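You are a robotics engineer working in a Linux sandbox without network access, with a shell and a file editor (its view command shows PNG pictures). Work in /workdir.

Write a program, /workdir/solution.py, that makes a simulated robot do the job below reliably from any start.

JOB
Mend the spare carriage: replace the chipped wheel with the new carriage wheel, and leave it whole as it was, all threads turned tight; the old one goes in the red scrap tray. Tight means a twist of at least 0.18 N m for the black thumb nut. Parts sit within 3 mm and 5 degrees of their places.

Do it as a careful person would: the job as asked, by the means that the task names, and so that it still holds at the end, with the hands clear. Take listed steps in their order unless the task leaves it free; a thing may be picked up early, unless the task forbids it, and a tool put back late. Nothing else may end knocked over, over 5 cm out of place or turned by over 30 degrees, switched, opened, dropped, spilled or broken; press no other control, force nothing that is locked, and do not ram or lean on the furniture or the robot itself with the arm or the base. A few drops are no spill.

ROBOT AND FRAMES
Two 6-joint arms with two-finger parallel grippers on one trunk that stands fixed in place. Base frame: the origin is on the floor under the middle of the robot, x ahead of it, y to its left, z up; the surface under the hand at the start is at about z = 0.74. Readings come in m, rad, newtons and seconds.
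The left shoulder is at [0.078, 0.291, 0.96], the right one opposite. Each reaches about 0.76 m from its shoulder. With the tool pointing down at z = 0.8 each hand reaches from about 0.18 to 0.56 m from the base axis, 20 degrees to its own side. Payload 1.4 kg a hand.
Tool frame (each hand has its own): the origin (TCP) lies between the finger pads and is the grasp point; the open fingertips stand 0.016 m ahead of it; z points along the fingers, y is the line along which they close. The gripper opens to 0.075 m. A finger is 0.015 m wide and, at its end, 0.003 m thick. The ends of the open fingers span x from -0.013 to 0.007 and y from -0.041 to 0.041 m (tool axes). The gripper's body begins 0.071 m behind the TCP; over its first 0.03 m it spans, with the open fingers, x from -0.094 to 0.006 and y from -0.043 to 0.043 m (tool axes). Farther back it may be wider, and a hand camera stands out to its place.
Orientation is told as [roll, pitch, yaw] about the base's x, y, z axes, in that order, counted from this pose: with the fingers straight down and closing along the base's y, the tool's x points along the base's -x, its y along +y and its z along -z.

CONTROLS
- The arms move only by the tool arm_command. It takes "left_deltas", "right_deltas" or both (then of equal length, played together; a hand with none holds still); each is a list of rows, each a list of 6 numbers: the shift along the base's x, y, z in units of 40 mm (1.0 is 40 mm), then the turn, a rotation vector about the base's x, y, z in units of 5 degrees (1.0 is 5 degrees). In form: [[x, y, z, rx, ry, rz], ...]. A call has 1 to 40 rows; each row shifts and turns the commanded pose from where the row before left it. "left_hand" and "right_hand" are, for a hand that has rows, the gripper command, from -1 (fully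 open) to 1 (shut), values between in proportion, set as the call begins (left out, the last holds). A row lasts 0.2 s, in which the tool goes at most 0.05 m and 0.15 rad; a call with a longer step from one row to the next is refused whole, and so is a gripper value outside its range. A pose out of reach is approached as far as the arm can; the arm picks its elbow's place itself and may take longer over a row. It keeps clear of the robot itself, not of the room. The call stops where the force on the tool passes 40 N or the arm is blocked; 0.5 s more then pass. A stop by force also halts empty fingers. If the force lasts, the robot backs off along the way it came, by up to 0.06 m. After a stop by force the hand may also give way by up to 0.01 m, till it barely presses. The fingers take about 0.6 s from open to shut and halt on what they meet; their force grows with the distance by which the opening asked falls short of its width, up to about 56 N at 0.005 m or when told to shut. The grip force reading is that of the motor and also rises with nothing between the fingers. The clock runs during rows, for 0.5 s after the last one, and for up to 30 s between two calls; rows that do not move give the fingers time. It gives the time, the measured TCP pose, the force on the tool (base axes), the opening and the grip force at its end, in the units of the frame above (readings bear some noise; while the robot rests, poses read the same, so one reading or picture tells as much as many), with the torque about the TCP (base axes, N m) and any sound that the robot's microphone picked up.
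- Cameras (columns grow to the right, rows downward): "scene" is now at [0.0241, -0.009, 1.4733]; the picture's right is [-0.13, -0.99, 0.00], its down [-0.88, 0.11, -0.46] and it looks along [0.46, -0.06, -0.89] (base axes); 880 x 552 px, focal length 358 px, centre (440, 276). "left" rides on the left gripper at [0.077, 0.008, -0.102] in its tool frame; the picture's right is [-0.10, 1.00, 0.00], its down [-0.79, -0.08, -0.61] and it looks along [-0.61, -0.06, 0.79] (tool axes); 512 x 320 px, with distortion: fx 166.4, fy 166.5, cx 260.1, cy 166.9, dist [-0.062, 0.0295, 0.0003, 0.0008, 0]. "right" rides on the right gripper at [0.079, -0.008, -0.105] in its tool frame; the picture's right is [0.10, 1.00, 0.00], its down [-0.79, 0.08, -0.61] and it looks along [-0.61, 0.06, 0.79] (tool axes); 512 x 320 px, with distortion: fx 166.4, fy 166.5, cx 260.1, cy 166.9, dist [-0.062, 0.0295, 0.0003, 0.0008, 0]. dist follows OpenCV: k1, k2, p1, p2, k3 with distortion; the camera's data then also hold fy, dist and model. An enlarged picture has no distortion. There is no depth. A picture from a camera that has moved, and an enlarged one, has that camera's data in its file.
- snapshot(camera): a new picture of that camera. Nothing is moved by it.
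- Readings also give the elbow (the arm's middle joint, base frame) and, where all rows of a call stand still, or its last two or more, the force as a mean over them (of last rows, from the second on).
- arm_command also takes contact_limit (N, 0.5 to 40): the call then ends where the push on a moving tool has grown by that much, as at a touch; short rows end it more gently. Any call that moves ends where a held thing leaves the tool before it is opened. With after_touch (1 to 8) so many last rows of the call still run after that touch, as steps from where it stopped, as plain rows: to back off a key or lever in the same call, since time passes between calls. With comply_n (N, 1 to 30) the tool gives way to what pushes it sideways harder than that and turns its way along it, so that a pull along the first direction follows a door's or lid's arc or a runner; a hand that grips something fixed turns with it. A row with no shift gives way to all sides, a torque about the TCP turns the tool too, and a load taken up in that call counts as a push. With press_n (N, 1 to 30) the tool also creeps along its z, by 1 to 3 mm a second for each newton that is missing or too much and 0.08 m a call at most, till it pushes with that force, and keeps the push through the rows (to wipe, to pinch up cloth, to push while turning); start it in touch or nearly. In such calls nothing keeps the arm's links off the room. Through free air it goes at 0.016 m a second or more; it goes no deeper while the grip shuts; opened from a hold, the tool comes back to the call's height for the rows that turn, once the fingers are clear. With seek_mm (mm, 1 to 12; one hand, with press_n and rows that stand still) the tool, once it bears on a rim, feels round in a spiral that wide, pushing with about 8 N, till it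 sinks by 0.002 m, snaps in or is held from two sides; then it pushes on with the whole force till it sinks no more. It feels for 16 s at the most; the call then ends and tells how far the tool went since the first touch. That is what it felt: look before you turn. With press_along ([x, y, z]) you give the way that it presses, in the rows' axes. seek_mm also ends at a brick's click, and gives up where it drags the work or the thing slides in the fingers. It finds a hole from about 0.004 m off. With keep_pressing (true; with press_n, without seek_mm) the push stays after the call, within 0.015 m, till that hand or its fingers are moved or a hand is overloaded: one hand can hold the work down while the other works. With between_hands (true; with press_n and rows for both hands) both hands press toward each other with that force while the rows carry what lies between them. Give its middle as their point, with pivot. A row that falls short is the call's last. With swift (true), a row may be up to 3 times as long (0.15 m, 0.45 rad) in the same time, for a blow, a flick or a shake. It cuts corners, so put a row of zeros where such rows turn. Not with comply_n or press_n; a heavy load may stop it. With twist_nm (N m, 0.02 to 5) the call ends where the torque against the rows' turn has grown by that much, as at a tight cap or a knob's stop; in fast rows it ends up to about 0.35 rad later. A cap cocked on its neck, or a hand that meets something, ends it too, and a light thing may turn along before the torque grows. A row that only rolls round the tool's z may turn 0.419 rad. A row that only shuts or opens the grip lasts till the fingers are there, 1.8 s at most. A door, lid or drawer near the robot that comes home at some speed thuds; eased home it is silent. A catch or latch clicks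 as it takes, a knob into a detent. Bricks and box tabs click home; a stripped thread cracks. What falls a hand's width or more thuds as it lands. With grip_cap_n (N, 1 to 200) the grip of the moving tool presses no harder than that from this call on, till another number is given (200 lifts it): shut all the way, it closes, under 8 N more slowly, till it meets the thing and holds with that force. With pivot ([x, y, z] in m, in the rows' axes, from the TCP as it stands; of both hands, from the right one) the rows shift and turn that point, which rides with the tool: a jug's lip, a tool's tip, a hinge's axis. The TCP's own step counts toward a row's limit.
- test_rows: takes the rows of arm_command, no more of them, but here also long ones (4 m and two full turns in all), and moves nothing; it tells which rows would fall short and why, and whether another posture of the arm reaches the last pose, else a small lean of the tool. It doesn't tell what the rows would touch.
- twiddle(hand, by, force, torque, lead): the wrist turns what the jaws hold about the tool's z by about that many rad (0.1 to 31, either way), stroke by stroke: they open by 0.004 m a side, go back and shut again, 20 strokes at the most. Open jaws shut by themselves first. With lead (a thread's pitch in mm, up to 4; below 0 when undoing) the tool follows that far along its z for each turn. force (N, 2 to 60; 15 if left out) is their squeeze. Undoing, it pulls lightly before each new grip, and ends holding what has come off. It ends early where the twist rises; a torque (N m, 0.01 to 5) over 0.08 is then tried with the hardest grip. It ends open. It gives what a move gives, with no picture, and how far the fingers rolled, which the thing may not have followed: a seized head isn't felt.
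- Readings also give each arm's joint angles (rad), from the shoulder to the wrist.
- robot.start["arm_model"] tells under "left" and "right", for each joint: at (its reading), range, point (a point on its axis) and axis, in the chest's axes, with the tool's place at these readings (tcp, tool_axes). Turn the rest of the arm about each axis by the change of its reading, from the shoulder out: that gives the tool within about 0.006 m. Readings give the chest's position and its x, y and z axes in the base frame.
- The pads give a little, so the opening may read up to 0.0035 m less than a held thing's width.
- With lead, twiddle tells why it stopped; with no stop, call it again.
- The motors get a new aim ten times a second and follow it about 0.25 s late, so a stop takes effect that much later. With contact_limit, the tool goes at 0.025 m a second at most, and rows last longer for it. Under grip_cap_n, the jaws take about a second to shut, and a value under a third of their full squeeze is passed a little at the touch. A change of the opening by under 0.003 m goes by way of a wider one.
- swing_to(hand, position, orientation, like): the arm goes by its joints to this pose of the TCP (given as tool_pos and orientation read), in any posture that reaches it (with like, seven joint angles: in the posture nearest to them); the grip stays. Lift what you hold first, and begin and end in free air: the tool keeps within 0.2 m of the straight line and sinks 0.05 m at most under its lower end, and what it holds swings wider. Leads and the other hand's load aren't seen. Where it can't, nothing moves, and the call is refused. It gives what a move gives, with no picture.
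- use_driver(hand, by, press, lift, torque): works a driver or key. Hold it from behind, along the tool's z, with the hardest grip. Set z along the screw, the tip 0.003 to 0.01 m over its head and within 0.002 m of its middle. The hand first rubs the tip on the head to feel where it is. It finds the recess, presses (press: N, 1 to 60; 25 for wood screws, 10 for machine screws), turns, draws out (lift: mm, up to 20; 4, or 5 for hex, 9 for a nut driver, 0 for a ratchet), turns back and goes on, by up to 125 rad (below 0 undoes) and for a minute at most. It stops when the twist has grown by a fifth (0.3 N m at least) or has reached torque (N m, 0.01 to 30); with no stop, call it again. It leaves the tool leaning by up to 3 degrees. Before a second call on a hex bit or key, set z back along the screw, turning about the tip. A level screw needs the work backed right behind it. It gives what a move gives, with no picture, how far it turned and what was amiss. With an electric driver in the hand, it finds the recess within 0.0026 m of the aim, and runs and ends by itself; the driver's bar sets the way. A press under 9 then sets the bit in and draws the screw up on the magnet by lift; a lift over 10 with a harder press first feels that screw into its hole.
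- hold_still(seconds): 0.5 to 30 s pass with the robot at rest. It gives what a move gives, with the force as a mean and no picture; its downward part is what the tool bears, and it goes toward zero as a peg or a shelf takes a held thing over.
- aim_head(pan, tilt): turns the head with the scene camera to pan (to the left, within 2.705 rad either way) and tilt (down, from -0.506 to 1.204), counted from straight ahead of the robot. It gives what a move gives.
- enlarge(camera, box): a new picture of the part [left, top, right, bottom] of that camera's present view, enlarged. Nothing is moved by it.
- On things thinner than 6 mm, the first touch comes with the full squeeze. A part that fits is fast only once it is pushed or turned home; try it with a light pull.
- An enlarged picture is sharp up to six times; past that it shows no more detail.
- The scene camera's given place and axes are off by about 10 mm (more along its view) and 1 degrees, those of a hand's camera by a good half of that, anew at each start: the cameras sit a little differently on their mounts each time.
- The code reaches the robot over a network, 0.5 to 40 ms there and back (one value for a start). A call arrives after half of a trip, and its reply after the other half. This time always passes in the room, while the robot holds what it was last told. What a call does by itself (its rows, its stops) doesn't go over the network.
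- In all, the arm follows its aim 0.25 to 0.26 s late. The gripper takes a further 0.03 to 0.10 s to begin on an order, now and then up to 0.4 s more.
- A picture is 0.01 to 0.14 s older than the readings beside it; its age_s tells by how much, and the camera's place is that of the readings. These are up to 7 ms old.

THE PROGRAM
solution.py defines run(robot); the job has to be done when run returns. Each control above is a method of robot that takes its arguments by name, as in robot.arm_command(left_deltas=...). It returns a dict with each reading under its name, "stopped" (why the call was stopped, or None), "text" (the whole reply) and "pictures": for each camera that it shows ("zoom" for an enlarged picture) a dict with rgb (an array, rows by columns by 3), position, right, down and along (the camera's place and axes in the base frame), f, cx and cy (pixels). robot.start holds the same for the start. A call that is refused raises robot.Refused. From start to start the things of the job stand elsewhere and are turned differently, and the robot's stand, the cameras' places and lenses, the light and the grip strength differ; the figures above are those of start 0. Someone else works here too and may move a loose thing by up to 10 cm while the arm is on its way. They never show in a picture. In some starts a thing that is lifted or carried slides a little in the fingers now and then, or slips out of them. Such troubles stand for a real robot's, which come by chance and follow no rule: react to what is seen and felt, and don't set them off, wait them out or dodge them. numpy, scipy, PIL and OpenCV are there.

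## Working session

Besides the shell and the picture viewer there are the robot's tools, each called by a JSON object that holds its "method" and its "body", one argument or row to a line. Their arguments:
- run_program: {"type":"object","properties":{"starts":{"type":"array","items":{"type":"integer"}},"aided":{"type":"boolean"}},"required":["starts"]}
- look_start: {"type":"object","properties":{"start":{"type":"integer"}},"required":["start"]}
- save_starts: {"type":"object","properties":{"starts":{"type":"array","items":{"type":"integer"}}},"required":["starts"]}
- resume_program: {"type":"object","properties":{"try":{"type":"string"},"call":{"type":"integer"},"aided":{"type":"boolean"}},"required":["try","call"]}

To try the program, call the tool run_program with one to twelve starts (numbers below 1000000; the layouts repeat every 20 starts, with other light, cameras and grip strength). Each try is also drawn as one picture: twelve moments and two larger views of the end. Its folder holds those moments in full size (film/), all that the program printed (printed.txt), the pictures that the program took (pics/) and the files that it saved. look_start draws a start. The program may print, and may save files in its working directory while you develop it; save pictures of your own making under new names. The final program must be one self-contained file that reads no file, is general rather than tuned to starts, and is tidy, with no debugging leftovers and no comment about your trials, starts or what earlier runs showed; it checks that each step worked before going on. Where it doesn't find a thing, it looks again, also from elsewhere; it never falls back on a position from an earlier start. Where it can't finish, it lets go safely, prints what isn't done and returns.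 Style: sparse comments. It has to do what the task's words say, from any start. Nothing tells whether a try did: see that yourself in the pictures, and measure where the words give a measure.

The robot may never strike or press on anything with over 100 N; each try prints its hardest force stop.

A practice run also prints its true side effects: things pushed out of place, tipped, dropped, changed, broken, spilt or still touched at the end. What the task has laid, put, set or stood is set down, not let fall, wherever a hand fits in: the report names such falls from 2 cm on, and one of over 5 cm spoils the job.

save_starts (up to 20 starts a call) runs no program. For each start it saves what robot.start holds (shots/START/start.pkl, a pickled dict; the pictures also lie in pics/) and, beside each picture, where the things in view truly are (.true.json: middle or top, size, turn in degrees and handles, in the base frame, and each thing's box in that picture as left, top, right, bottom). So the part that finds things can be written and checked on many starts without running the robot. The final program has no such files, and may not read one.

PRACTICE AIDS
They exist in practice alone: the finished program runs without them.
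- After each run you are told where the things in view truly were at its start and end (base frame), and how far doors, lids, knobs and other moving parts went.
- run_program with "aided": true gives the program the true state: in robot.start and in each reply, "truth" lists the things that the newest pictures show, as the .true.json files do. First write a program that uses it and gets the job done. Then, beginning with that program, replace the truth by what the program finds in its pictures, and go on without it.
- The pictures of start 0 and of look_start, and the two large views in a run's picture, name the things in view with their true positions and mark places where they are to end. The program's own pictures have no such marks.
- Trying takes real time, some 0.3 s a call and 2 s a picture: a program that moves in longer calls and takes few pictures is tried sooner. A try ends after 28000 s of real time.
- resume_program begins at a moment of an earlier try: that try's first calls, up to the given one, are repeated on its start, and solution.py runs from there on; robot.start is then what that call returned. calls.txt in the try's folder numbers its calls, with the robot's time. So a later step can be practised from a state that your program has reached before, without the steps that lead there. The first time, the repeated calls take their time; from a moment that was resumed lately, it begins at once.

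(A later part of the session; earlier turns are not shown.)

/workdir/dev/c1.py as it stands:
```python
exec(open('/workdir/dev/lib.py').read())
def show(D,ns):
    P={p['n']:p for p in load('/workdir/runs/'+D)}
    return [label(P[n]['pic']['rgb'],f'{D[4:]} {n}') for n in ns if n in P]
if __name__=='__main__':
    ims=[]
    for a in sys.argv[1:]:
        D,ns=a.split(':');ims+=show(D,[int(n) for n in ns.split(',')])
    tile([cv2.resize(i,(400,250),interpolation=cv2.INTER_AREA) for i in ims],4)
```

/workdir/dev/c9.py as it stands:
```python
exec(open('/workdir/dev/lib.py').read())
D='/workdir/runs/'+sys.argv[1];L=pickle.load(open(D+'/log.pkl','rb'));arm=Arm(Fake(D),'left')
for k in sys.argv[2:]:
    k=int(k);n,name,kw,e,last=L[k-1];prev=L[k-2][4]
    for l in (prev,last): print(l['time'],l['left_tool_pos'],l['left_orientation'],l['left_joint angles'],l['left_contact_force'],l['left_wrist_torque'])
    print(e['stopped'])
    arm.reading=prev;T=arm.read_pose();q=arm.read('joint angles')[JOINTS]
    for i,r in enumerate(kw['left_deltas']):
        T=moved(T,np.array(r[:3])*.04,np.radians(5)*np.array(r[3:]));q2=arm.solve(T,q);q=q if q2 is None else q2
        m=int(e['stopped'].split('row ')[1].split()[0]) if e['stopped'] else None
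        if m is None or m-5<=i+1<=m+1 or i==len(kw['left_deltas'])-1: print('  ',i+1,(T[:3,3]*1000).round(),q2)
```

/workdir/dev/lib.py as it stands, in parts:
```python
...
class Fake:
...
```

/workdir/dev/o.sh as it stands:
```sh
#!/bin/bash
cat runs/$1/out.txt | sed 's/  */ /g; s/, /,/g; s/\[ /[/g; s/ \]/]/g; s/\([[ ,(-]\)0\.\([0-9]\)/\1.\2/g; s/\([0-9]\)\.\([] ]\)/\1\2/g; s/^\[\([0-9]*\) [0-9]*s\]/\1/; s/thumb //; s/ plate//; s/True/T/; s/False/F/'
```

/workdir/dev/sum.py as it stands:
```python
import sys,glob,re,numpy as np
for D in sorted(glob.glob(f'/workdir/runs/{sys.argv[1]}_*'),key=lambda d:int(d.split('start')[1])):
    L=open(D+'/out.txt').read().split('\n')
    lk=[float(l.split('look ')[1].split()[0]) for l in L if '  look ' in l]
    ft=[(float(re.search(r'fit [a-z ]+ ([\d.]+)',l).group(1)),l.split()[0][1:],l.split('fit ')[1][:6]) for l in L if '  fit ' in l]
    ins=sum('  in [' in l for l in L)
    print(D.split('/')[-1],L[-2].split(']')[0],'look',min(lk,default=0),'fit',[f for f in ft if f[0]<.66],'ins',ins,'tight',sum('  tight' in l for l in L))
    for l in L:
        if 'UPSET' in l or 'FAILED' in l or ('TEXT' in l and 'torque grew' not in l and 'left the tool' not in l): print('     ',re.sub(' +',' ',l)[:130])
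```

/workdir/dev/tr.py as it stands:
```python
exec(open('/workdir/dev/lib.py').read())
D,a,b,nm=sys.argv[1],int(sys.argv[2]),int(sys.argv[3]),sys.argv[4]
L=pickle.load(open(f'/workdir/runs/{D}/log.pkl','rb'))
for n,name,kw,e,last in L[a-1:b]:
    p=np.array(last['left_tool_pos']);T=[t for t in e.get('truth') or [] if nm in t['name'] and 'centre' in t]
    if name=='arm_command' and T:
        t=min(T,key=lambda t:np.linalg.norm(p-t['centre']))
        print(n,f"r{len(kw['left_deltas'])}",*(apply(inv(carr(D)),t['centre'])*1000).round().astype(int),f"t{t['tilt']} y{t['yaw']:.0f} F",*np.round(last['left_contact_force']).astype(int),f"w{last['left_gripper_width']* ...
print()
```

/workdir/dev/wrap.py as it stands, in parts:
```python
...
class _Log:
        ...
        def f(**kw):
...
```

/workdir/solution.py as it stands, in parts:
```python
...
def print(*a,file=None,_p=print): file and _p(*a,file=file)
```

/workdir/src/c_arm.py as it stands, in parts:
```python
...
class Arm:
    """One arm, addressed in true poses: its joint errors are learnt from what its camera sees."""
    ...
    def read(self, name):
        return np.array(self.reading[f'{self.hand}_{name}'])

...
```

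{"method": "run_program", "body": {
  "starts": [32,36,22,24,25,27,29,35],
  "aided": true
}}

```text
start 32: the program ran to its end; ended at 298 s after 106 calls; force stops 0; side effects: none; picture: runs/018_start32/film.png
truly, at the start (base frame, m): carriage wheel middle [0.543, 0.288, 0.747], turned 133.0 degrees; carriage wheel middle [0.496, 0.061, 0.779], turned -45.0 degrees; carriage wheel middle [0.465, 0.194, 0.779], turned -45.0 degrees; carriage cover plate middle [0.481, 0.127, 0.802], turned -45.0 degrees; black thumb nut middle [0.445, 0.163, 0.81], turned -45.0 degrees; black thumb nut middle [0.516, 0.092, 0.81], turned -45.0 degrees; chipped wheel middle [0.414, 0.143, 0.779], turned -45.0 degrees; red scrap tray top [0.717, 0.083, 0.744], turned -53.0 degrees; letter y cutout middle [0.278, 0.465, 0.748], turned -51.0 degrees; letter o cutout middle [0.332, 0.519, 0.748], turned -50.0 degrees; letter a cutout middle [0.228, 0.515, 0.748], turned -35.0 degrees; letter c cutout middle [0.282, 0.569, 0.748], turned -57.0 degrees; letter m cutout middle [0.387, 0.574, 0.748], turned -41.0 degrees; letter g cutout middle [0.336, 0.624, 0.748], turned -54.0 degrees; short frame strip middle [0.239, 0.617, 0.746], turned 45.0 degrees; knurled steel nut middle [0.414, 0.647, 0.748], turned -135.0 degrees
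truly, at the end (base frame, m): carriage wheel middle [0.543, 0.288, 0.747], turned 133.0 degrees; carriage wheel middle [0.496, 0.061, 0.779], turned -45.0 degrees; carriage wheel middle [0.465, 0.194, 0.779], turned -45.0 degrees; carriage cover plate middle [0.481, 0.127, 0.802], turned -45.0 degrees; brass collar middle [0.445, 0.163, 0.797], turned -45.0 degrees; brass collar middle [0.516, 0.092, 0.797], turned -45.0 degrees; black thumb nut middle [0.59, 0.355, 0.748], turned 10.0 degrees; black thumb nut middle [0.471, 0.344, 0.753], turned -37.0 degrees; chipped wheel middle [0.414, 0.143, 0.779], turned -45.0 degrees; red scrap tray top [0.717, 0.083, 0.744], turned -53.0 degrees; letter a cutout middle [0.228, 0.515, 0.748], turned -35.0 degrees; letter y cutout middle [0.278, 0.465, 0.748], turned -51.0 degrees; letter c cutout middle [0.282, 0.569, 0.748], turned -57.0 degrees; letter o cutout middle [0.332, 0.519, 0.748], turned -50.0 degrees; short frame strip middle [0.239, 0.617, 0.746], turned 45.0 degrees; letter g cutout middle [0.336, 0.624, 0.748], turned -54.0 degrees

start 36: the program ran to its end; ended at 168 s after 59 calls; force stops 0; side effects: none; picture: runs/018_start36/film.png
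truly, at the start (base frame, m): carriage wheel middle [0.358, 0.354, 0.747], turned -137.0 degrees; carriage wheel middle [0.461, 0.026, 0.779], turned -45.0 degrees; carriage wheel middle [0.512, 0.076, 0.779], turned -45.0 degrees; carriage wheel middle [0.43, 0.158, 0.779], turned -45.0 degrees; carriage cover plate middle [0.445, 0.092, 0.802], turned -45.0 degrees; black thumb nut middle [0.41, 0.127, 0.81], turned -45.0 degrees; black thumb nut middle [0.481, 0.057, 0.81], turned -45.0 degrees; chipped wheel middle [0.379, 0.108, 0.779], turned -45.0 degrees; red scrap tray top [0.666, 0.028, 0.744], turned -77.0 degrees; letter y cutout middle [0.242, 0.429, 0.748], turned -51.0 degrees; letter o cutout middle [0.297, 0.484, 0.748], turned -50.0 degrees; letter a cutout middle [0.192, 0.479, 0.748], turned -35.0 degrees; letter m cutout middle [0.351, 0.538, 0.748], turned -41.0 degrees; letter c cutout middle [0.247, 0.534, 0.748], turned -57.0 degrees; letter g cutout middle [0.301, 0.588, 0.748], turned -54.0 degrees
truly, at the end (base frame, m): carriage wheel middle [0.358, 0.354, 0.747], turned -137.0 degrees; carriage wheel middle [0.461, 0.026, 0.779], turned -45.0 degrees; carriage wheel middle [0.43, 0.158, 0.779], turned -45.0 degrees; carriage cover plate middle [0.445, 0.092, 0.802], turned -45.0 degrees; brass collar middle [0.41, 0.127, 0.797], turned -45.0 degrees; black thumb nut middle [0.42, 0.243, 0.753], turned -99.0 degrees; black thumb nut middle [0.481, 0.057, 0.81], turned -45.0 degrees; chipped wheel middle [0.379, 0.108, 0.779], turned -45.0 degrees; red scrap tray top [0.666, 0.028, 0.744], turned -77.0 degrees; letter a cutout middle [0.192, 0.479, 0.748], turned -35.0 degrees; letter y cutout middle [0.242, 0.429, 0.748], turned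 -51.0 degrees; letter c cutout middle [0.247, 0.534, 0.748], turned -57.0 degrees; letter o cutout middle [0.297, 0.484, 0.748], turned -50.0 degrees; short frame strip middle [0.204, 0.581, 0.746], turned 45.0 degrees; letter g cutout middle [0.301, 0.588, 0.748], turned -54.0 degrees; letter m cutout middle [0.351, 0.538, 0.748], turned -41.0 degrees

start 22: the program crashed; ended at 181 s after 70 calls; force stops 0; side effects: cr tray is still touched; picture: runs/018_start22/film.png
truly, at the start (base frame, m): carriage wheel middle [0.36, 0.083, 0.747], turned -167.0 degrees; carriage wheel middle [0.496, 0.061, 0.779], turned -45.0 degrees; carriage wheel middle [0.465, 0.194, 0.779], turned -45.0 degrees; carriage cover plate middle [0.481, 0.127, 0.802], turned -45.0 degrees; black thumb nut middle [0.445, 0.163, 0.81], turned -45.0 degrees; black thumb nut middle [0.516, 0.092, 0.81], turned -45.0 degrees; chipped wheel middle [0.414, 0.143, 0.779], turned -45.0 degrees; red scrap tray top [0.566, 0.308, 0.744], turned -31.0 degrees; letter y cutout middle [0.278, 0.465, 0.748], turned -51.0 degrees; red scrap tray middle [0.566, 0.308, 0.755], turned -31.0 degrees; letter o cutout middle [0.332, 0.519, 0.748], turned -50.0 degrees; letter a cutout middle [0.228, 0.515, 0.748], turned -35.0 degrees; letter c cutout middle [0.282, 0.569, 0.748], turned -57.0 degrees; letter m cutout middle [0.387, 0.574, 0.748], turned -41.0 degrees; short frame strip middle [0.239, 0.617, 0.746], turned 45.0 degrees; letter g cutout middle [0.336, 0.624, 0.748], turned -54.0 degrees
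truly, at the end (base frame, m): carriage wheel middle [0.36, 0.083, 0.747], turned -167.0 degrees; carriage wheel middle [0.496, 0.061, 0.779], turned -45.0 degrees; carriage wheel middle [0.465, 0.194, 0.779], turned -45.0 degrees; carriage cover plate middle [0.481, 0.127, 0.802], turned -45.0 degrees; brass collar middle [0.445, 0.163, 0.797], turned -45.0 degrees; black thumb nut middle [0.473, 0.302, 0.753], turned -54.0 degrees; black thumb nut middle [0.516, 0.092, 0.81], turned -45.0 degrees; chipped wheel middle [0.414, 0.143, 0.779], turned -45.0 degrees; red scrap tray top [0.598, 0.3, 0.744], turned -29.0 degrees; red scrap tray middle [0.598, 0.3, 0.755], turned -29.0 degrees; letter y cutout middle [0.278, 0.465, 0.748], turned -51.0 degrees; letter o cutout middle [0.332, 0.519, 0.748], turned -50.0 degrees; letter m cutout middle [0.387, 0.574, 0.748], turned -41.0 degrees; leaflet middle [0.809, 0.384, 0.873], turned -46.0 degrees; letter a cutout middle [0.228, 0.515, 0.748], turned -35.0 degrees; letter c cutout middle [0.282, 0.569, 0.748], turned -57.0 degrees
Traceback (most recent call last):
  File "solution.py", line 1459, in run
    try: _run(_R)
         ~~~~^^^^
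  File "solution.py", line 1421, in run
    job.leave()
    ~~~~~~~~~^^
  File "solution.py", line 1398, in leave
    self.back_off()
    ~~~~~~~~~~~~~^^
  File "solution.py", line 1327, in back_off
    arm.move(moved(arm.tool, UP * np.clip(CRUISE - arm.tool[2, 3], 0, 0.035)), pace=0.008)
    ~~~~~~~~^^^^^^^^^^^^^^^^^^^^^^^^^^^^^^^^^^^^^^^^^^^^^^^^^^^^^^^^^^^^^^^^^^^^^^^^^^^^^^
  File "solution.py", line 521, in move
    self.send(self.led(self.route(goals, pace)), width)
    ~~~~~~~~~^^^^^^^^^^^^^^^^^^^^^^^^^^^^^^^^^^^^^^^^^^
  File "solution.py", line 485, in send
    reply = self.call('arm_command', **options)
  File "solution.py", line 470, in call
    self.reading = getattr(self.robot, name)(**options)
                   ~~~~~~~~~~~~~~~~~~~~~~~~~^^^^^^^^^^^
  File "solution.py", line 1431, in f
    r=getattr(s._r,name)(**kw);s.n+=1
Refused: row 1 steps farther than a row can; nothing moved

start 24: the program ran to its end; ended at 1142 s after 534 calls; force stops 0; side effects: none; picture: runs/018_start24/film.png
truly, at the start (base frame, m): carriage wheel middle [0.298, 0.206, 0.747], turned -44.0 degrees; carriage wheel middle [0.426, -0.01, 0.779], turned -45.0 degrees; carriage wheel middle [0.477, 0.041, 0.779], turned -45.0 degrees; carriage wheel middle [0.395, 0.123, 0.779], turned -45.0 degrees; carriage cover plate middle [0.41, 0.057, 0.802], turned -45.0 degrees; black thumb nut middle [0.375, 0.092, 0.81], turned -45.0 degrees; black thumb nut middle [0.445, 0.021, 0.81], turned -45.0 degrees; chipped wheel middle [0.344, 0.072, 0.779], turned -45.0 degrees; red scrap tray top [0.564, -0.027, 0.744], turned -40.0 degrees; letter y cutout middle [0.207, 0.394, 0.748], turned -51.0 degrees; letter o cutout middle [0.262, 0.448, 0.748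], turned -50.0 degrees; leaflet middle [0.591, 0.393, 0.873], turned -61.0 degrees; letter m cutout middle [0.316, 0.503, 0.748], turned -41.0 degrees; letter a cutout middle [0.157, 0.444, 0.748], turned -35.0 degrees; letter c cutout middle [0.211, 0.499, 0.748], turned -57.0 degrees; red scrap tray middle [0.564, -0.027, 0.755], turned -40.0 degrees
truly, at the end (base frame, m): carriage wheel middle [0.343, 0.072, 0.779], turned -137.0 degrees; carriage wheel middle [0.426, -0.01, 0.779], turned -45.0 degrees; carriage wheel middle [0.476, 0.041, 0.779], turned -54.0 degrees; carriage wheel middle [0.394, 0.123, 0.779], turned -42.0 degrees; carriage cover plate middle [0.409, 0.057, 0.802], turned -45.0 degrees; brass collar middle [0.374, 0.092, 0.797], turned 37.0 degrees; black thumb nut middle [0.375, 0.092, 0.81], turned -72.0 degrees; black thumb nut middle [0.445, 0.021, 0.81], turned -52.0 degrees; chipped wheel middle [0.563, -0.024, 0.751], turned -60.0 degrees; red scrap tray top [0.564, -0.027, 0.744], turned -40.0 degrees; letter a cutout middle [0.157, 0.444, 0.748], turned -35.0 degrees; letter y cutout middle [0.207, 0.394, 0.748], turned -51.0 degrees; letter c cutout middle [0.211, 0.499, 0.748], turned -57.0 degrees; letter o cutout middle [0.262, 0.448, 0.748], turned -50.0 degrees; short frame strip middle [0.168, 0.546, 0.746], turned 45.0 degrees; letter g cutout middle [0.266, 0.553, 0.748], turned -54.0 degrees

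start 25: the program ran to its end; ended at 1045 s after 516 calls; force stops 0; side effects: none; picture: runs/018_start25/film.png
truly, at the start (base frame, m): carriage wheel middle [0.514, 0.128, 0.747], turned -93.0 degrees; carriage wheel middle [0.461, -0.045, 0.779], turned -45.0 degrees; carriage wheel middle [0.512, 0.006, 0.779], turned -45.0 degrees; carriage wheel middle [0.43, 0.088, 0.779], turned -45.0 degrees; carriage cover plate middle [0.445, 0.021, 0.802], turned -45.0 degrees; black thumb nut middle [0.41, 0.057, 0.81], turned -45.0 degrees; black thumb nut middle [0.481, -0.014, 0.81], turned -45.0 degrees; chipped wheel middle [0.379, 0.037, 0.779], turned -45.0 degrees; red scrap tray top [0.665, -0.065, 0.744], turned -31.0 degrees; letter c cutout middle [0.247, 0.463, 0.748], turned -57.0 degrees; letter g cutout middle [0.301, 0.518, 0.748], turned -54.0 degrees; letter o cutout middle [0.297, 0.413, 0.748], turned -50.0 degrees; short frame strip middle [0.204, 0.511, 0.746], turned 45.0 degrees; letter a cutout middle [0.192, 0.409, 0.748], turned -35.0 degrees; letter m cutout middle [0.351, 0.467, 0.748], turned -41.0 degrees; letter y cutout middle [0.242, 0.359, 0.748], turned -51.0 degrees
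truly, at the end (base frame, m): carriage wheel middle [0.379, 0.037, 0.779], turned -84.0 degrees; carriage wheel middle [0.461, -0.046, 0.779], turned -46.0 degrees; carriage wheel middle [0.512, 0.006, 0.779], turned -45.0 degrees; carriage wheel middle [0.43, 0.088, 0.779], turned -45.0 degrees; carriage cover plate middle [0.445, 0.022, 0.802], turned -45.0 degrees; brass collar middle [0.41, 0.057, 0.797], turned -43.0 degrees; black thumb nut middle [0.316, 0.131, 0.753], turned 37.0 degrees; black thumb nut middle [0.481, -0.014, 0.81], turned -111.0 degrees; chipped wheel middle [0.674, -0.069, 0.751], turned 7.0 degrees; red scrap tray top [0.665, -0.065, 0.744], turned -31.0 degrees; letter a cutout middle [0.192, 0.409, 0.748], turned -35.0 degrees; letter c cutout middle [0.247, 0.463, 0.748], turned -57.0 degrees; short frame strip middle [0.204, 0.511, 0.746], turned 45.0 degrees; letter y cutout middle [0.242, 0.359, 0.748], turned -51.0 degrees; letter o cutout middle [0.297, 0.413, 0.748], turned -50.0 degrees; letter g cutout middle [0.301, 0.518, 0.748], turned -54.0 degrees

start 27: the program ran to its end; ended at 294 s after 106 calls; force stops 0; side effects: none; picture: runs/018_start27/film.png
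truly, at the start (base frame, m): carriage wheel middle [0.487, 0.193, 0.747], turned 114.0 degrees; carriage wheel middle [0.426, -0.01, 0.779], turned -45.0 degrees; carriage wheel middle [0.477, 0.041, 0.779], turned -45.0 degrees; carriage wheel middle [0.395, 0.123, 0.779], turned -45.0 degrees; carriage cover plate middle [0.41, 0.057, 0.802], turned -45.0 degrees; black thumb nut middle [0.375, 0.092, 0.81], turned -45.0 degrees; black thumb nut middle [0.445, 0.021, 0.81], turned -45.0 degrees; chipped wheel middle [0.344, 0.072, 0.779], turned -45.0 degrees; red scrap tray top [0.61, -0.02, 0.744], turned -40.0 degrees; letter y cutout middle [0.207, 0.394, 0.748], turned -51.0 degrees; letter o cutout middle [0.262, 0.448, 0.748], turned -50.0 degrees; letter a cutout middle [0.157, 0.444, 0.748], turned -35.0 degrees; letter m cutout middle [0.316, 0.503, 0.748], turned -41.0 degrees; red scrap tray middle [0.61, -0.02, 0.755], turned -40.0 degrees; letter c cutout middle [0.211, 0.499, 0.748], turned -57.0 degrees; letter g cutout middle [0.266, 0.553, 0.748], turned -54.0 degrees
truly, at the end (base frame, m): carriage wheel middle [0.487, 0.193, 0.747], turned 114.0 degrees; carriage wheel middle [0.426, -0.01, 0.779], turned -45.0 degrees; carriage wheel middle [0.477, 0.041, 0.779], turned -45.0 degrees; carriage wheel middle [0.395, 0.123, 0.779], turned -45.0 degrees; carriage cover plate middle [0.41, 0.057, 0.802], turned -45.0 degrees; brass collar middle [0.375, 0.092, 0.797], turned -45.0 degrees; brass collar middle [0.445, 0.021, 0.797], turned -45.0 degrees; black thumb nut middle [0.359, 0.22, 0.748], turned -48.0 degrees; black thumb nut middle [0.673, 0.127, 0.753], turned 103.0 degrees; chipped wheel middle [0.344, 0.072, 0.779], turned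 -45.0 degrees; red scrap tray top [0.61, -0.02, 0.744], turned -40.0 degrees; letter c cutout middle [0.211, 0.499, 0.748], turned -57.0 degrees; letter o cutout middle [0.262, 0.448, 0.748], turned -50.0 degrees; letter a cutout middle [0.157, 0.444, 0.748], turned -35.0 degrees; letter y cutout middle [0.207, 0.394, 0.748], turned -51.0 degrees; letter g cutout middle [0.266, 0.553, 0.748], turned -54.0 degrees

start 29: the program ran to its end; ended at 353 s after 141 calls; force stops 0; side effects: none; picture: runs/018_start29/film.png
truly, at the start (base frame, m): carriage wheel middle [0.343, -0.082, 0.747], turned 44.0 degrees; carriage wheel middle [0.461, -0.045, 0.779], turned -45.0 degrees; carriage wheel middle [0.512, 0.006, 0.779], turned -45.0 degrees; carriage wheel middle [0.43, 0.088, 0.779], turned -45.0 degrees; carriage cover plate middle [0.445, 0.021, 0.802], turned -45.0 degrees; black thumb nut middle [0.41, 0.057, 0.81], turned -45.0 degrees; black thumb nut middle [0.481, -0.014, 0.81], turned -45.0 degrees; chipped wheel middle [0.379, 0.037, 0.779], turned -45.0 degrees; red scrap tray top [0.585, 0.078, 0.744], turned 41.0 degrees; letter y cutout middle [0.243, 0.359, 0.748], turned -51.0 degrees; letter o cutout middle [0.297, 0.413, 0.748], turned -50.0 degrees; letter a cutout middle [0.192, 0.409, 0.748], turned -35.0 degrees; leaflet middle [0.604, 0.328, 0.873], turned -50.0 degrees; letter c cutout middle [0.247, 0.463, 0.748], turned -57.0 degrees; red scrap tray middle [0.585, 0.078, 0.755], turned 41.0 degrees; letter m cutout middle [0.351, 0.467, 0.748], turned -41.0 degrees
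truly, at the end (base frame, m): carriage wheel middle [0.343, -0.082, 0.747], turned 44.0 degrees; carriage wheel middle [0.461, -0.045, 0.779], turned -45.0 degrees; carriage wheel middle [0.512, 0.006, 0.779], turned -45.0 degrees; carriage wheel middle [0.43, 0.088, 0.779], turned -45.0 degrees; carriage cover plate middle [0.446, 0.022, 0.802], turned -45.0 degrees; brass collar middle [0.48, 0.18, 0.744], turned -25.0 degrees; brass collar middle [0.329, 0.122, 0.75], turned -164.0 degrees; black thumb nut middle [0.372, 0.36, 0.748], turned 22.0 degrees; black thumb nut middle [0.354, 0.16, 0.748], turned -65.0 degrees; chipped wheel middle [0.379, 0.037, 0.779], turned -45.0 degrees; red scrap tray top [0.585, 0.078, 0.744], turned 41.0 degrees; letter c cutout middle [0.247, 0.463, 0.748], turned -57.0 degrees; short frame strip middle [0.204, 0.511, 0.746], turned 45.0 degrees; letter a cutout middle [0.192, 0.409, 0.748], turned -35.0 degrees; letter o cutout middle [0.297, 0.413, 0.748], turned -50.0 degrees; letter g cutout middle [0.301, 0.518, 0.748], turned -54.0 degrees

start 35: the program ran to its end; ended at 743 s after 380 calls; force stops 0; side effects: cr worn was dropped, not set down; picture: runs/018_start35/film.png
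truly, at the start (base frame, m): carriage wheel middle [0.239, 0.166, 0.747], turned -144.0 degrees; carriage wheel middle [0.426, -0.01, 0.779], turned -45.0 degrees; carriage wheel middle [0.477, 0.041, 0.779], turned -45.0 degrees; carriage wheel middle [0.395, 0.123, 0.779], turned -45.0 degrees; carriage cover plate middle [0.41, 0.057, 0.802], turned -45.0 degrees; black thumb nut middle [0.375, 0.092, 0.81], turned -45.0 degrees; black thumb nut middle [0.445, 0.021, 0.81], turned -45.0 degrees; chipped wheel middle [0.344, 0.072, 0.779], turned -45.0 degrees; red scrap tray top [0.544, 0.137, 0.744], turned 129.0 degrees; letter y cutout middle [0.207, 0.394, 0.748], turned -51.0 degrees; letter o cutout middle [0.262, 0.448, 0.748], turned -50.0 degrees; red scrap tray middle [0.544, 0.137, 0.755], turned 129.0 degrees; letter a cutout middle [0.157, 0.444, 0.748], turned -35.0 degrees; letter m cutout middle [0.316, 0.503, 0.748], turned -41.0 degrees; leaflet middle [0.636, 0.389, 0.873], turned -62.0 degrees; letter c cutout middle [0.211, 0.499, 0.748], turned -57.0 degrees
truly, at the end (base frame, m): carriage wheel middle [0.344, 0.073, 0.779], turned -81.0 degrees; carriage wheel middle [0.425, -0.01, 0.779], turned -56.0 degrees; carriage wheel middle [0.477, 0.041, 0.779], turned -45.0 degrees; carriage wheel middle [0.395, 0.123, 0.779], turned -45.0 degrees; carriage cover plate middle [0.41, 0.056, 0.802], turned -45.0 degrees; brass collar middle [0.375, 0.092, 0.797], turned -45.0 degrees; brass collar middle [0.445, 0.021, 0.797], turned -1.0 degrees; black thumb nut middle [0.318, 0.03, 0.748], turned -49.0 degrees; black thumb nut middle [0.372, -0.059, 0.748], turned 110.0 degrees; chipped wheel middle [0.509, 0.147, 0.751], turned -65.0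 degrees; red scrap tray top [0.544, 0.137, 0.744], turned 129.0 degrees; letter c cutout middle [0.211, 0.499, 0.748], turned -57.0 degrees; letter a cutout middle [0.157, 0.444, 0.748], turned -35.0 degrees; letter o cutout middle [0.262, 0.448, 0.748], turned -50.0 degrees; letter y cutout middle [0.207, 0.394, 0.748], turned -51.0 degrees; short frame strip middle [0.168, 0.546, 0.746], turned 45.0 degrees
```

```bash
cd /workdir && python3 - <<'E'
s=open('dev/sum.py').read()
s=s.replace("'fit',[f for f in ft if f[0]<.66]","'weak',[f[:2] for f in ft if .55<f[0]<.7],'none',sum(f[0]<=.55 for f in ft)")
s=s.replace("print('     ',re.sub(' +',' ',l)[:130])","print('  ',re.sub(r'UPSET | \\d+s\\]|\\[|\\]|\\.\\d |\\(left hand\\): |; the commanded.*|Traceback.*',' ',re.sub(' +',' ',l)).replace('  ',' ').replace('  ',' ')[:110])")
open('dev/sum.py','w').write(s)
E
python3 dev/sum.py 018
```

```text
018_start22  look 0.93 weak [] none 0 ins 0 tight 0
    55 INJECT thumb nut 1.09 -136 104 128.5 
    55 injected
    66 the fingers missed the thumb nut
    67 FAILED row 1 steps farther than a row can; nothing moved 
018_start24 [530 1134s look 0.87 weak [(0.58, '151'), (0.6, '269')] none 6 ins 10 tight 2
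    128 TEXT arm_command 'heard: thud' None
    129 INJECT collar 0 -61 190 131.1 
    129 injected
    144 INJECT cover plate 0 -15 10 124.3 
    144 injected
    193 TEXT arm_command 'heard: thud' None
    194 INJECT chipped wheel 0 13 0 146.8 
    194 injected
    227 INJECT new wheel 0 -56 -35 120.2 
    227 injected
    262 INJECT cover plate 0 -76 61 128.4 
    262 injected
    324 the collar has moved
    337 INJECT collar 0 -83. 14 131.1 
    337 injected
    452 the thumb nut has moved
    466 INJECT thumb nut 0 -51 -0 128.8 
    466 injected
018_start25  look 0.78 weak [(0.66, '220'), (0.62, '230'), (0.69, '236'), (0.66, '484')] none 0 ins 11 tight 1
    57 TEXT arm_command 'heard: thud' None
    58 INJECT thumb nut 0 -138 -19 133.6 
    58 injected
    152 INJECT collar 0 12 -28 127.8 
    152 injected
    183 INJECT cover plate 0 -114 34. 130.1 
    183 injected
    216 INJECT chipped wheel 0 -59 -37 130.3 
    216 injected
    226 the chipped wheel has moved
    297 INJECT cover plate 0 -4 -0. 127.8 
    297 injected
    335 TEXT arm_command 'heard: thud' None
    336 INJECT collar 0 -91 113. 126.3 
    336 injected
    490 TEXT arm_command 'heard: thud' None
    491 INJECT thumb nut 0 -128 -33 116.8 
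    491 injected
    496 the thumb nut has moved
    512 FAILED the hand does not get at the thumb nut 
018_start27  look 0.92 weak [] none 2 ins 0 tight 0
    91 INJECT thumb nut 0 13 53. 127.9 
    91 injected
    102 FAILED the hand does not get at the thumb nut 
018_start29  look 0.93 weak [] none 0 ins 0 tight 0
    52 INJECT thumb nut 0 -293 184 44.5 
    52 injected
    133 TEXT arm_command 'heard: thud' None
    134 INJECT collar 0 -101 -19 141.1 
    134 injected
    137 FAILED the hand does not get at the collar 
018_start32  look 0.93 weak [] none 2 ins 0 tight 0
    53 INJECT thumb nut 0.75 -132 106 128. 
    53 injected
    99 INJECT thumb nut 0 -168 138 82.6 
    99 injected
    102 FAILED the hand does not get at the thumb nut 
018_start35  look 0.84 weak [(0.6, '59'), (0.68, '64'), (0.56, '200'), (0.68, '333'), (0.69, '339'), (0.6, '343'), (0.61, '349'), (0.58, '373')] none 14 ins 6 tight 0
    51 INJECT thumb nut 0 -46 -86 131.6 
    51 injected
    56 the thumb nut has moved
    61 the thumb nut has moved
    104 INJECT thumb nut 0 -0 -126 85.9 
    104 injected
    117 TEXT arm_command 'heard: thud' None
    118 INJECT collar 0 32. -99. 132.1 
    118 injected
    131 TEXT arm_command 'heard: thud' None
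    132 INJECT collar 0 -44 -112 131.6 
    132 injected
    145 INJECT cover plate 0 166 -106 78.6 
    145 injected
    160 TEXT arm_command 'heard: thud' None
    161 INJECT chipped wheel 0 1 135 162.2 
    161 injected
    193 INJECT cover plate 0 -5 -8 122.6 
    193 injected
    266 TEXT arm_command 'heard: thud' None
    267 INJECT collar 0 -43 -108 131. 
    267 injected
    304 INJECT collar 0 -51 0 120. 
    304 injected
    310 the thumb nut has moved
    329 INJECT thumb nut 0 45 -5 130.2 
    329 injected
    339 the thumb nut has moved
    349 the thumb nut has moved
    359 the thumb nut has moved
    369 the thumb nut has moved
    376 FAILED the hand does not get at the thumb nut 
018_start36  look 0.88 weak [] none 0 ins 0 tight 0
    52 INJECT thumb nut 0 -155 70 41.2 
    52 injected
    55 FAILED the hand does not get at the thumb nut 
```

```bash
cd /workdir && bash dev/o.sh 018_start22 | awk '$1>=55' | head -12 | cut -c1-130; python3 dev/tr.py 018_start22 56 68 thumb; for k in 59 64 66; do python3 dev/c9.py 018_start22 $k | tail -1; done; bash dev/o.sh 018_start35 | awk '$1>=329 && $1<=350 || $1>=51 && $1<=66' | grep -v ' look ' | cut -c1-130; for s in 25 27 29 32 36; do bash dev/o.sh 018_start$s | grep -B2 FAILED | head -2 | cut -c1-100; done; python3 - <<'E'
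exec(open('dev/lib.py').read())
A=Arm(Fake('runs/018_start22'),'left');print(A.limits.T,A.zero,A.points)
E
```

```text
55 UPSET INJECT nut 1.09 [-136.2 104.3 128.5]
55 UPSET injected
58 fit nut .74 [17.7 10.6 13.2 1158.7 -1079.1 -304.7] T
58 at nut F [490.9 288.6 753.2] err [-2.5 .5 .1] tilt 90
60 fit nut .77 [.6 -1.8 -.6 0 1.3 -0] T
60 at nut F [491.5 286.7 752.6] err [-1.9 -1.3 -.4] tilt 90
66 landed [23 -.9 20] [-3 .2 14.3]
66 gripped .0438
66 UPSET the fingers missed the nut
67 FAILED row 1 steps farther than a row can; nothing moved Traceback (most recent call last):
 File "solution.py",line 1336,in bring
 self.take(part,*(self.plan.righting(part) if lying else self.plan.grasp(part,*targets)))
56 r3 -129 118 13 t90 y-54 F -1 -1 0 w14; 57 r2 -129 118 13 t90 y-54 F -1 -1 0 w14; 59 r15 -129 118 13 t90 y-54 F 0 -1 1 w44; 61 r10 -129 118 13 t90 y-54 F 0 0 2 w44; 62 r10 -129 118 13 t90 y-54 F -2 1 6 w44; 63 r6 -129 118 13 t90 y-54 F -3 0 12 w44; 64 r1 -129 118 13 t90 y-54 F -4 0 13 w44; 65 r1 -129 118 13 t90 y-54 F -4 0 14 w44; 66 r1 -129 118 13 t90 y-54 F -3 0 14 w44; 67 r3 -129 118 13 t90 y-54 F -3 0 13 w58; 68 r3 -129 118 13 t90 y-54 F -3 0 12 w72; 
   15 [464. 298. 797.] [0.1  0.49 2.04 0.18 1.94 0.61]
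   1 [488. 298. 781.] [0.09 0.56 2.04 0.01 1.94 0.6 ]
   1 [488. 298. 781.] [0.09 0.56 2.04 0.01 1.94 0.6 ]
51 UPSET INJECT nut 0 [-46.3 -86.1 131.6]
51 UPSET injected
54 fit nut .91 [-1 -2.9 4.2 -276.7 -48.1 251.3] T
54 at nut F [313.4 22.2 744.2] err [-2.3 -2.7 4.2] tilt 0
56 fit nut .4 [-.4 -8.8 -13.3 .1 .1 .2] T
56 UPSET the nut has moved
59 fit nut .6 [4 5 .5 0 0 -.2] T
59 at nut F [317.4 27.2 744.7] err [1.7 2.3 4.7] tilt 0
61 fit nut .42 [-.7 -1.5 -4.1 .2 .1 -.3] T
61 UPSET the nut has moved
64 fit nut .68 [-1.7 -1.6 -3.6 157.5 87.3 -17.9] T
64 at nut F [315.7 25.6 741.1] err [.7 -.6 1.4] tilt 0
64 STEP take a nut off
329 UPSET INJECT nut 0 [45.7 -5.2 130.2]
329 UPSET injected
333 fit nut .68 [30.5 -19 -41.9 -871.6 -652.9 501.6] F
336 fit nut .84 [30.4 -17.9 -58.1 -649.7 -249.7 926.2] F
336 at nut F [470.8 -3.1 751.9] err [97.8 61.9 10.4] tilt 0
339 fit nut .69 [-5.5 8.1 19.3 873.9 -2378.1 313.2] T
339 at nut F [465.3 5 771.2] err [93.5 68.6 15.6] tilt 0
339 UPSET the nut has moved
343 fit nut .6 [.5 -10.5 -1.8 -473.8 2544.6 -129.3] F
346 fit nut .83 [-1.5 -3.7 -17.4 -733.6 2428.1 -200.2] F
346 at nut F [463.8 1.3 753.9] err [91.3 65.8 12.8] tilt 0
349 fit nut .61 [-12.1 9.5 24.1 -1396.7 -1373.7 -63.5] F
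349 UPSET the nut has moved
512 fit nut .83 [-9.8 7.5 11.7 1673.4 -77.4 1084.9] T
512 at nut F [323.3 136.2 751.6] err [-1.5 -1.4 -1.3] tilt 90
102 fit nut .97 [-12 3 10.4 -569 1456.9 -200.5] T
102 at nut F [655.1 116.1 752.2] err [1.5 4.5 -.7] tilt 90
137 fit collar .8 [3.9 5.2 -11.7 960.8 382.5 765.9] F
137 at collar F [360.4 79.5 745.9] err None
102 fit nut .88 [-.1 -3.8 12.8 -1272.4 908.5 -52.2] T
102 at nut F [467 340.2 752.8] err [-4.4 3.8 -.1] tilt 90
55 fit nut 1.0 [24 -8 10.8 381.4 1516.3 131.8] T
55 at nut F [417.9 236.9 750.8] err [-.9 -.2 -2.1] tilt 90
[[-2.58 -1.54  0.03 -1.54  0.03 -2.06]
 [ 3.02  2.06  3.05  1.54  3.11  2.06]] [0.18 0.1  1.7  1.34 1.56 0.18] [[0.06 0.3  0.92]
 [0.08 0.3  0.96]
 [0.1  0.29 1.22]
 [0.35 0.25 1.23]
 [0.39 0.24 1.15]
 [0.35 0.25 1.12]]
```

```bash
cd /workdir && python3 dev/c1.py 018_start35:54,56,59,64,310,333,336,339 018_start22:58,60 018_start29:137 018_start25:496,512,220,226,230
```

```text
(no output)
```

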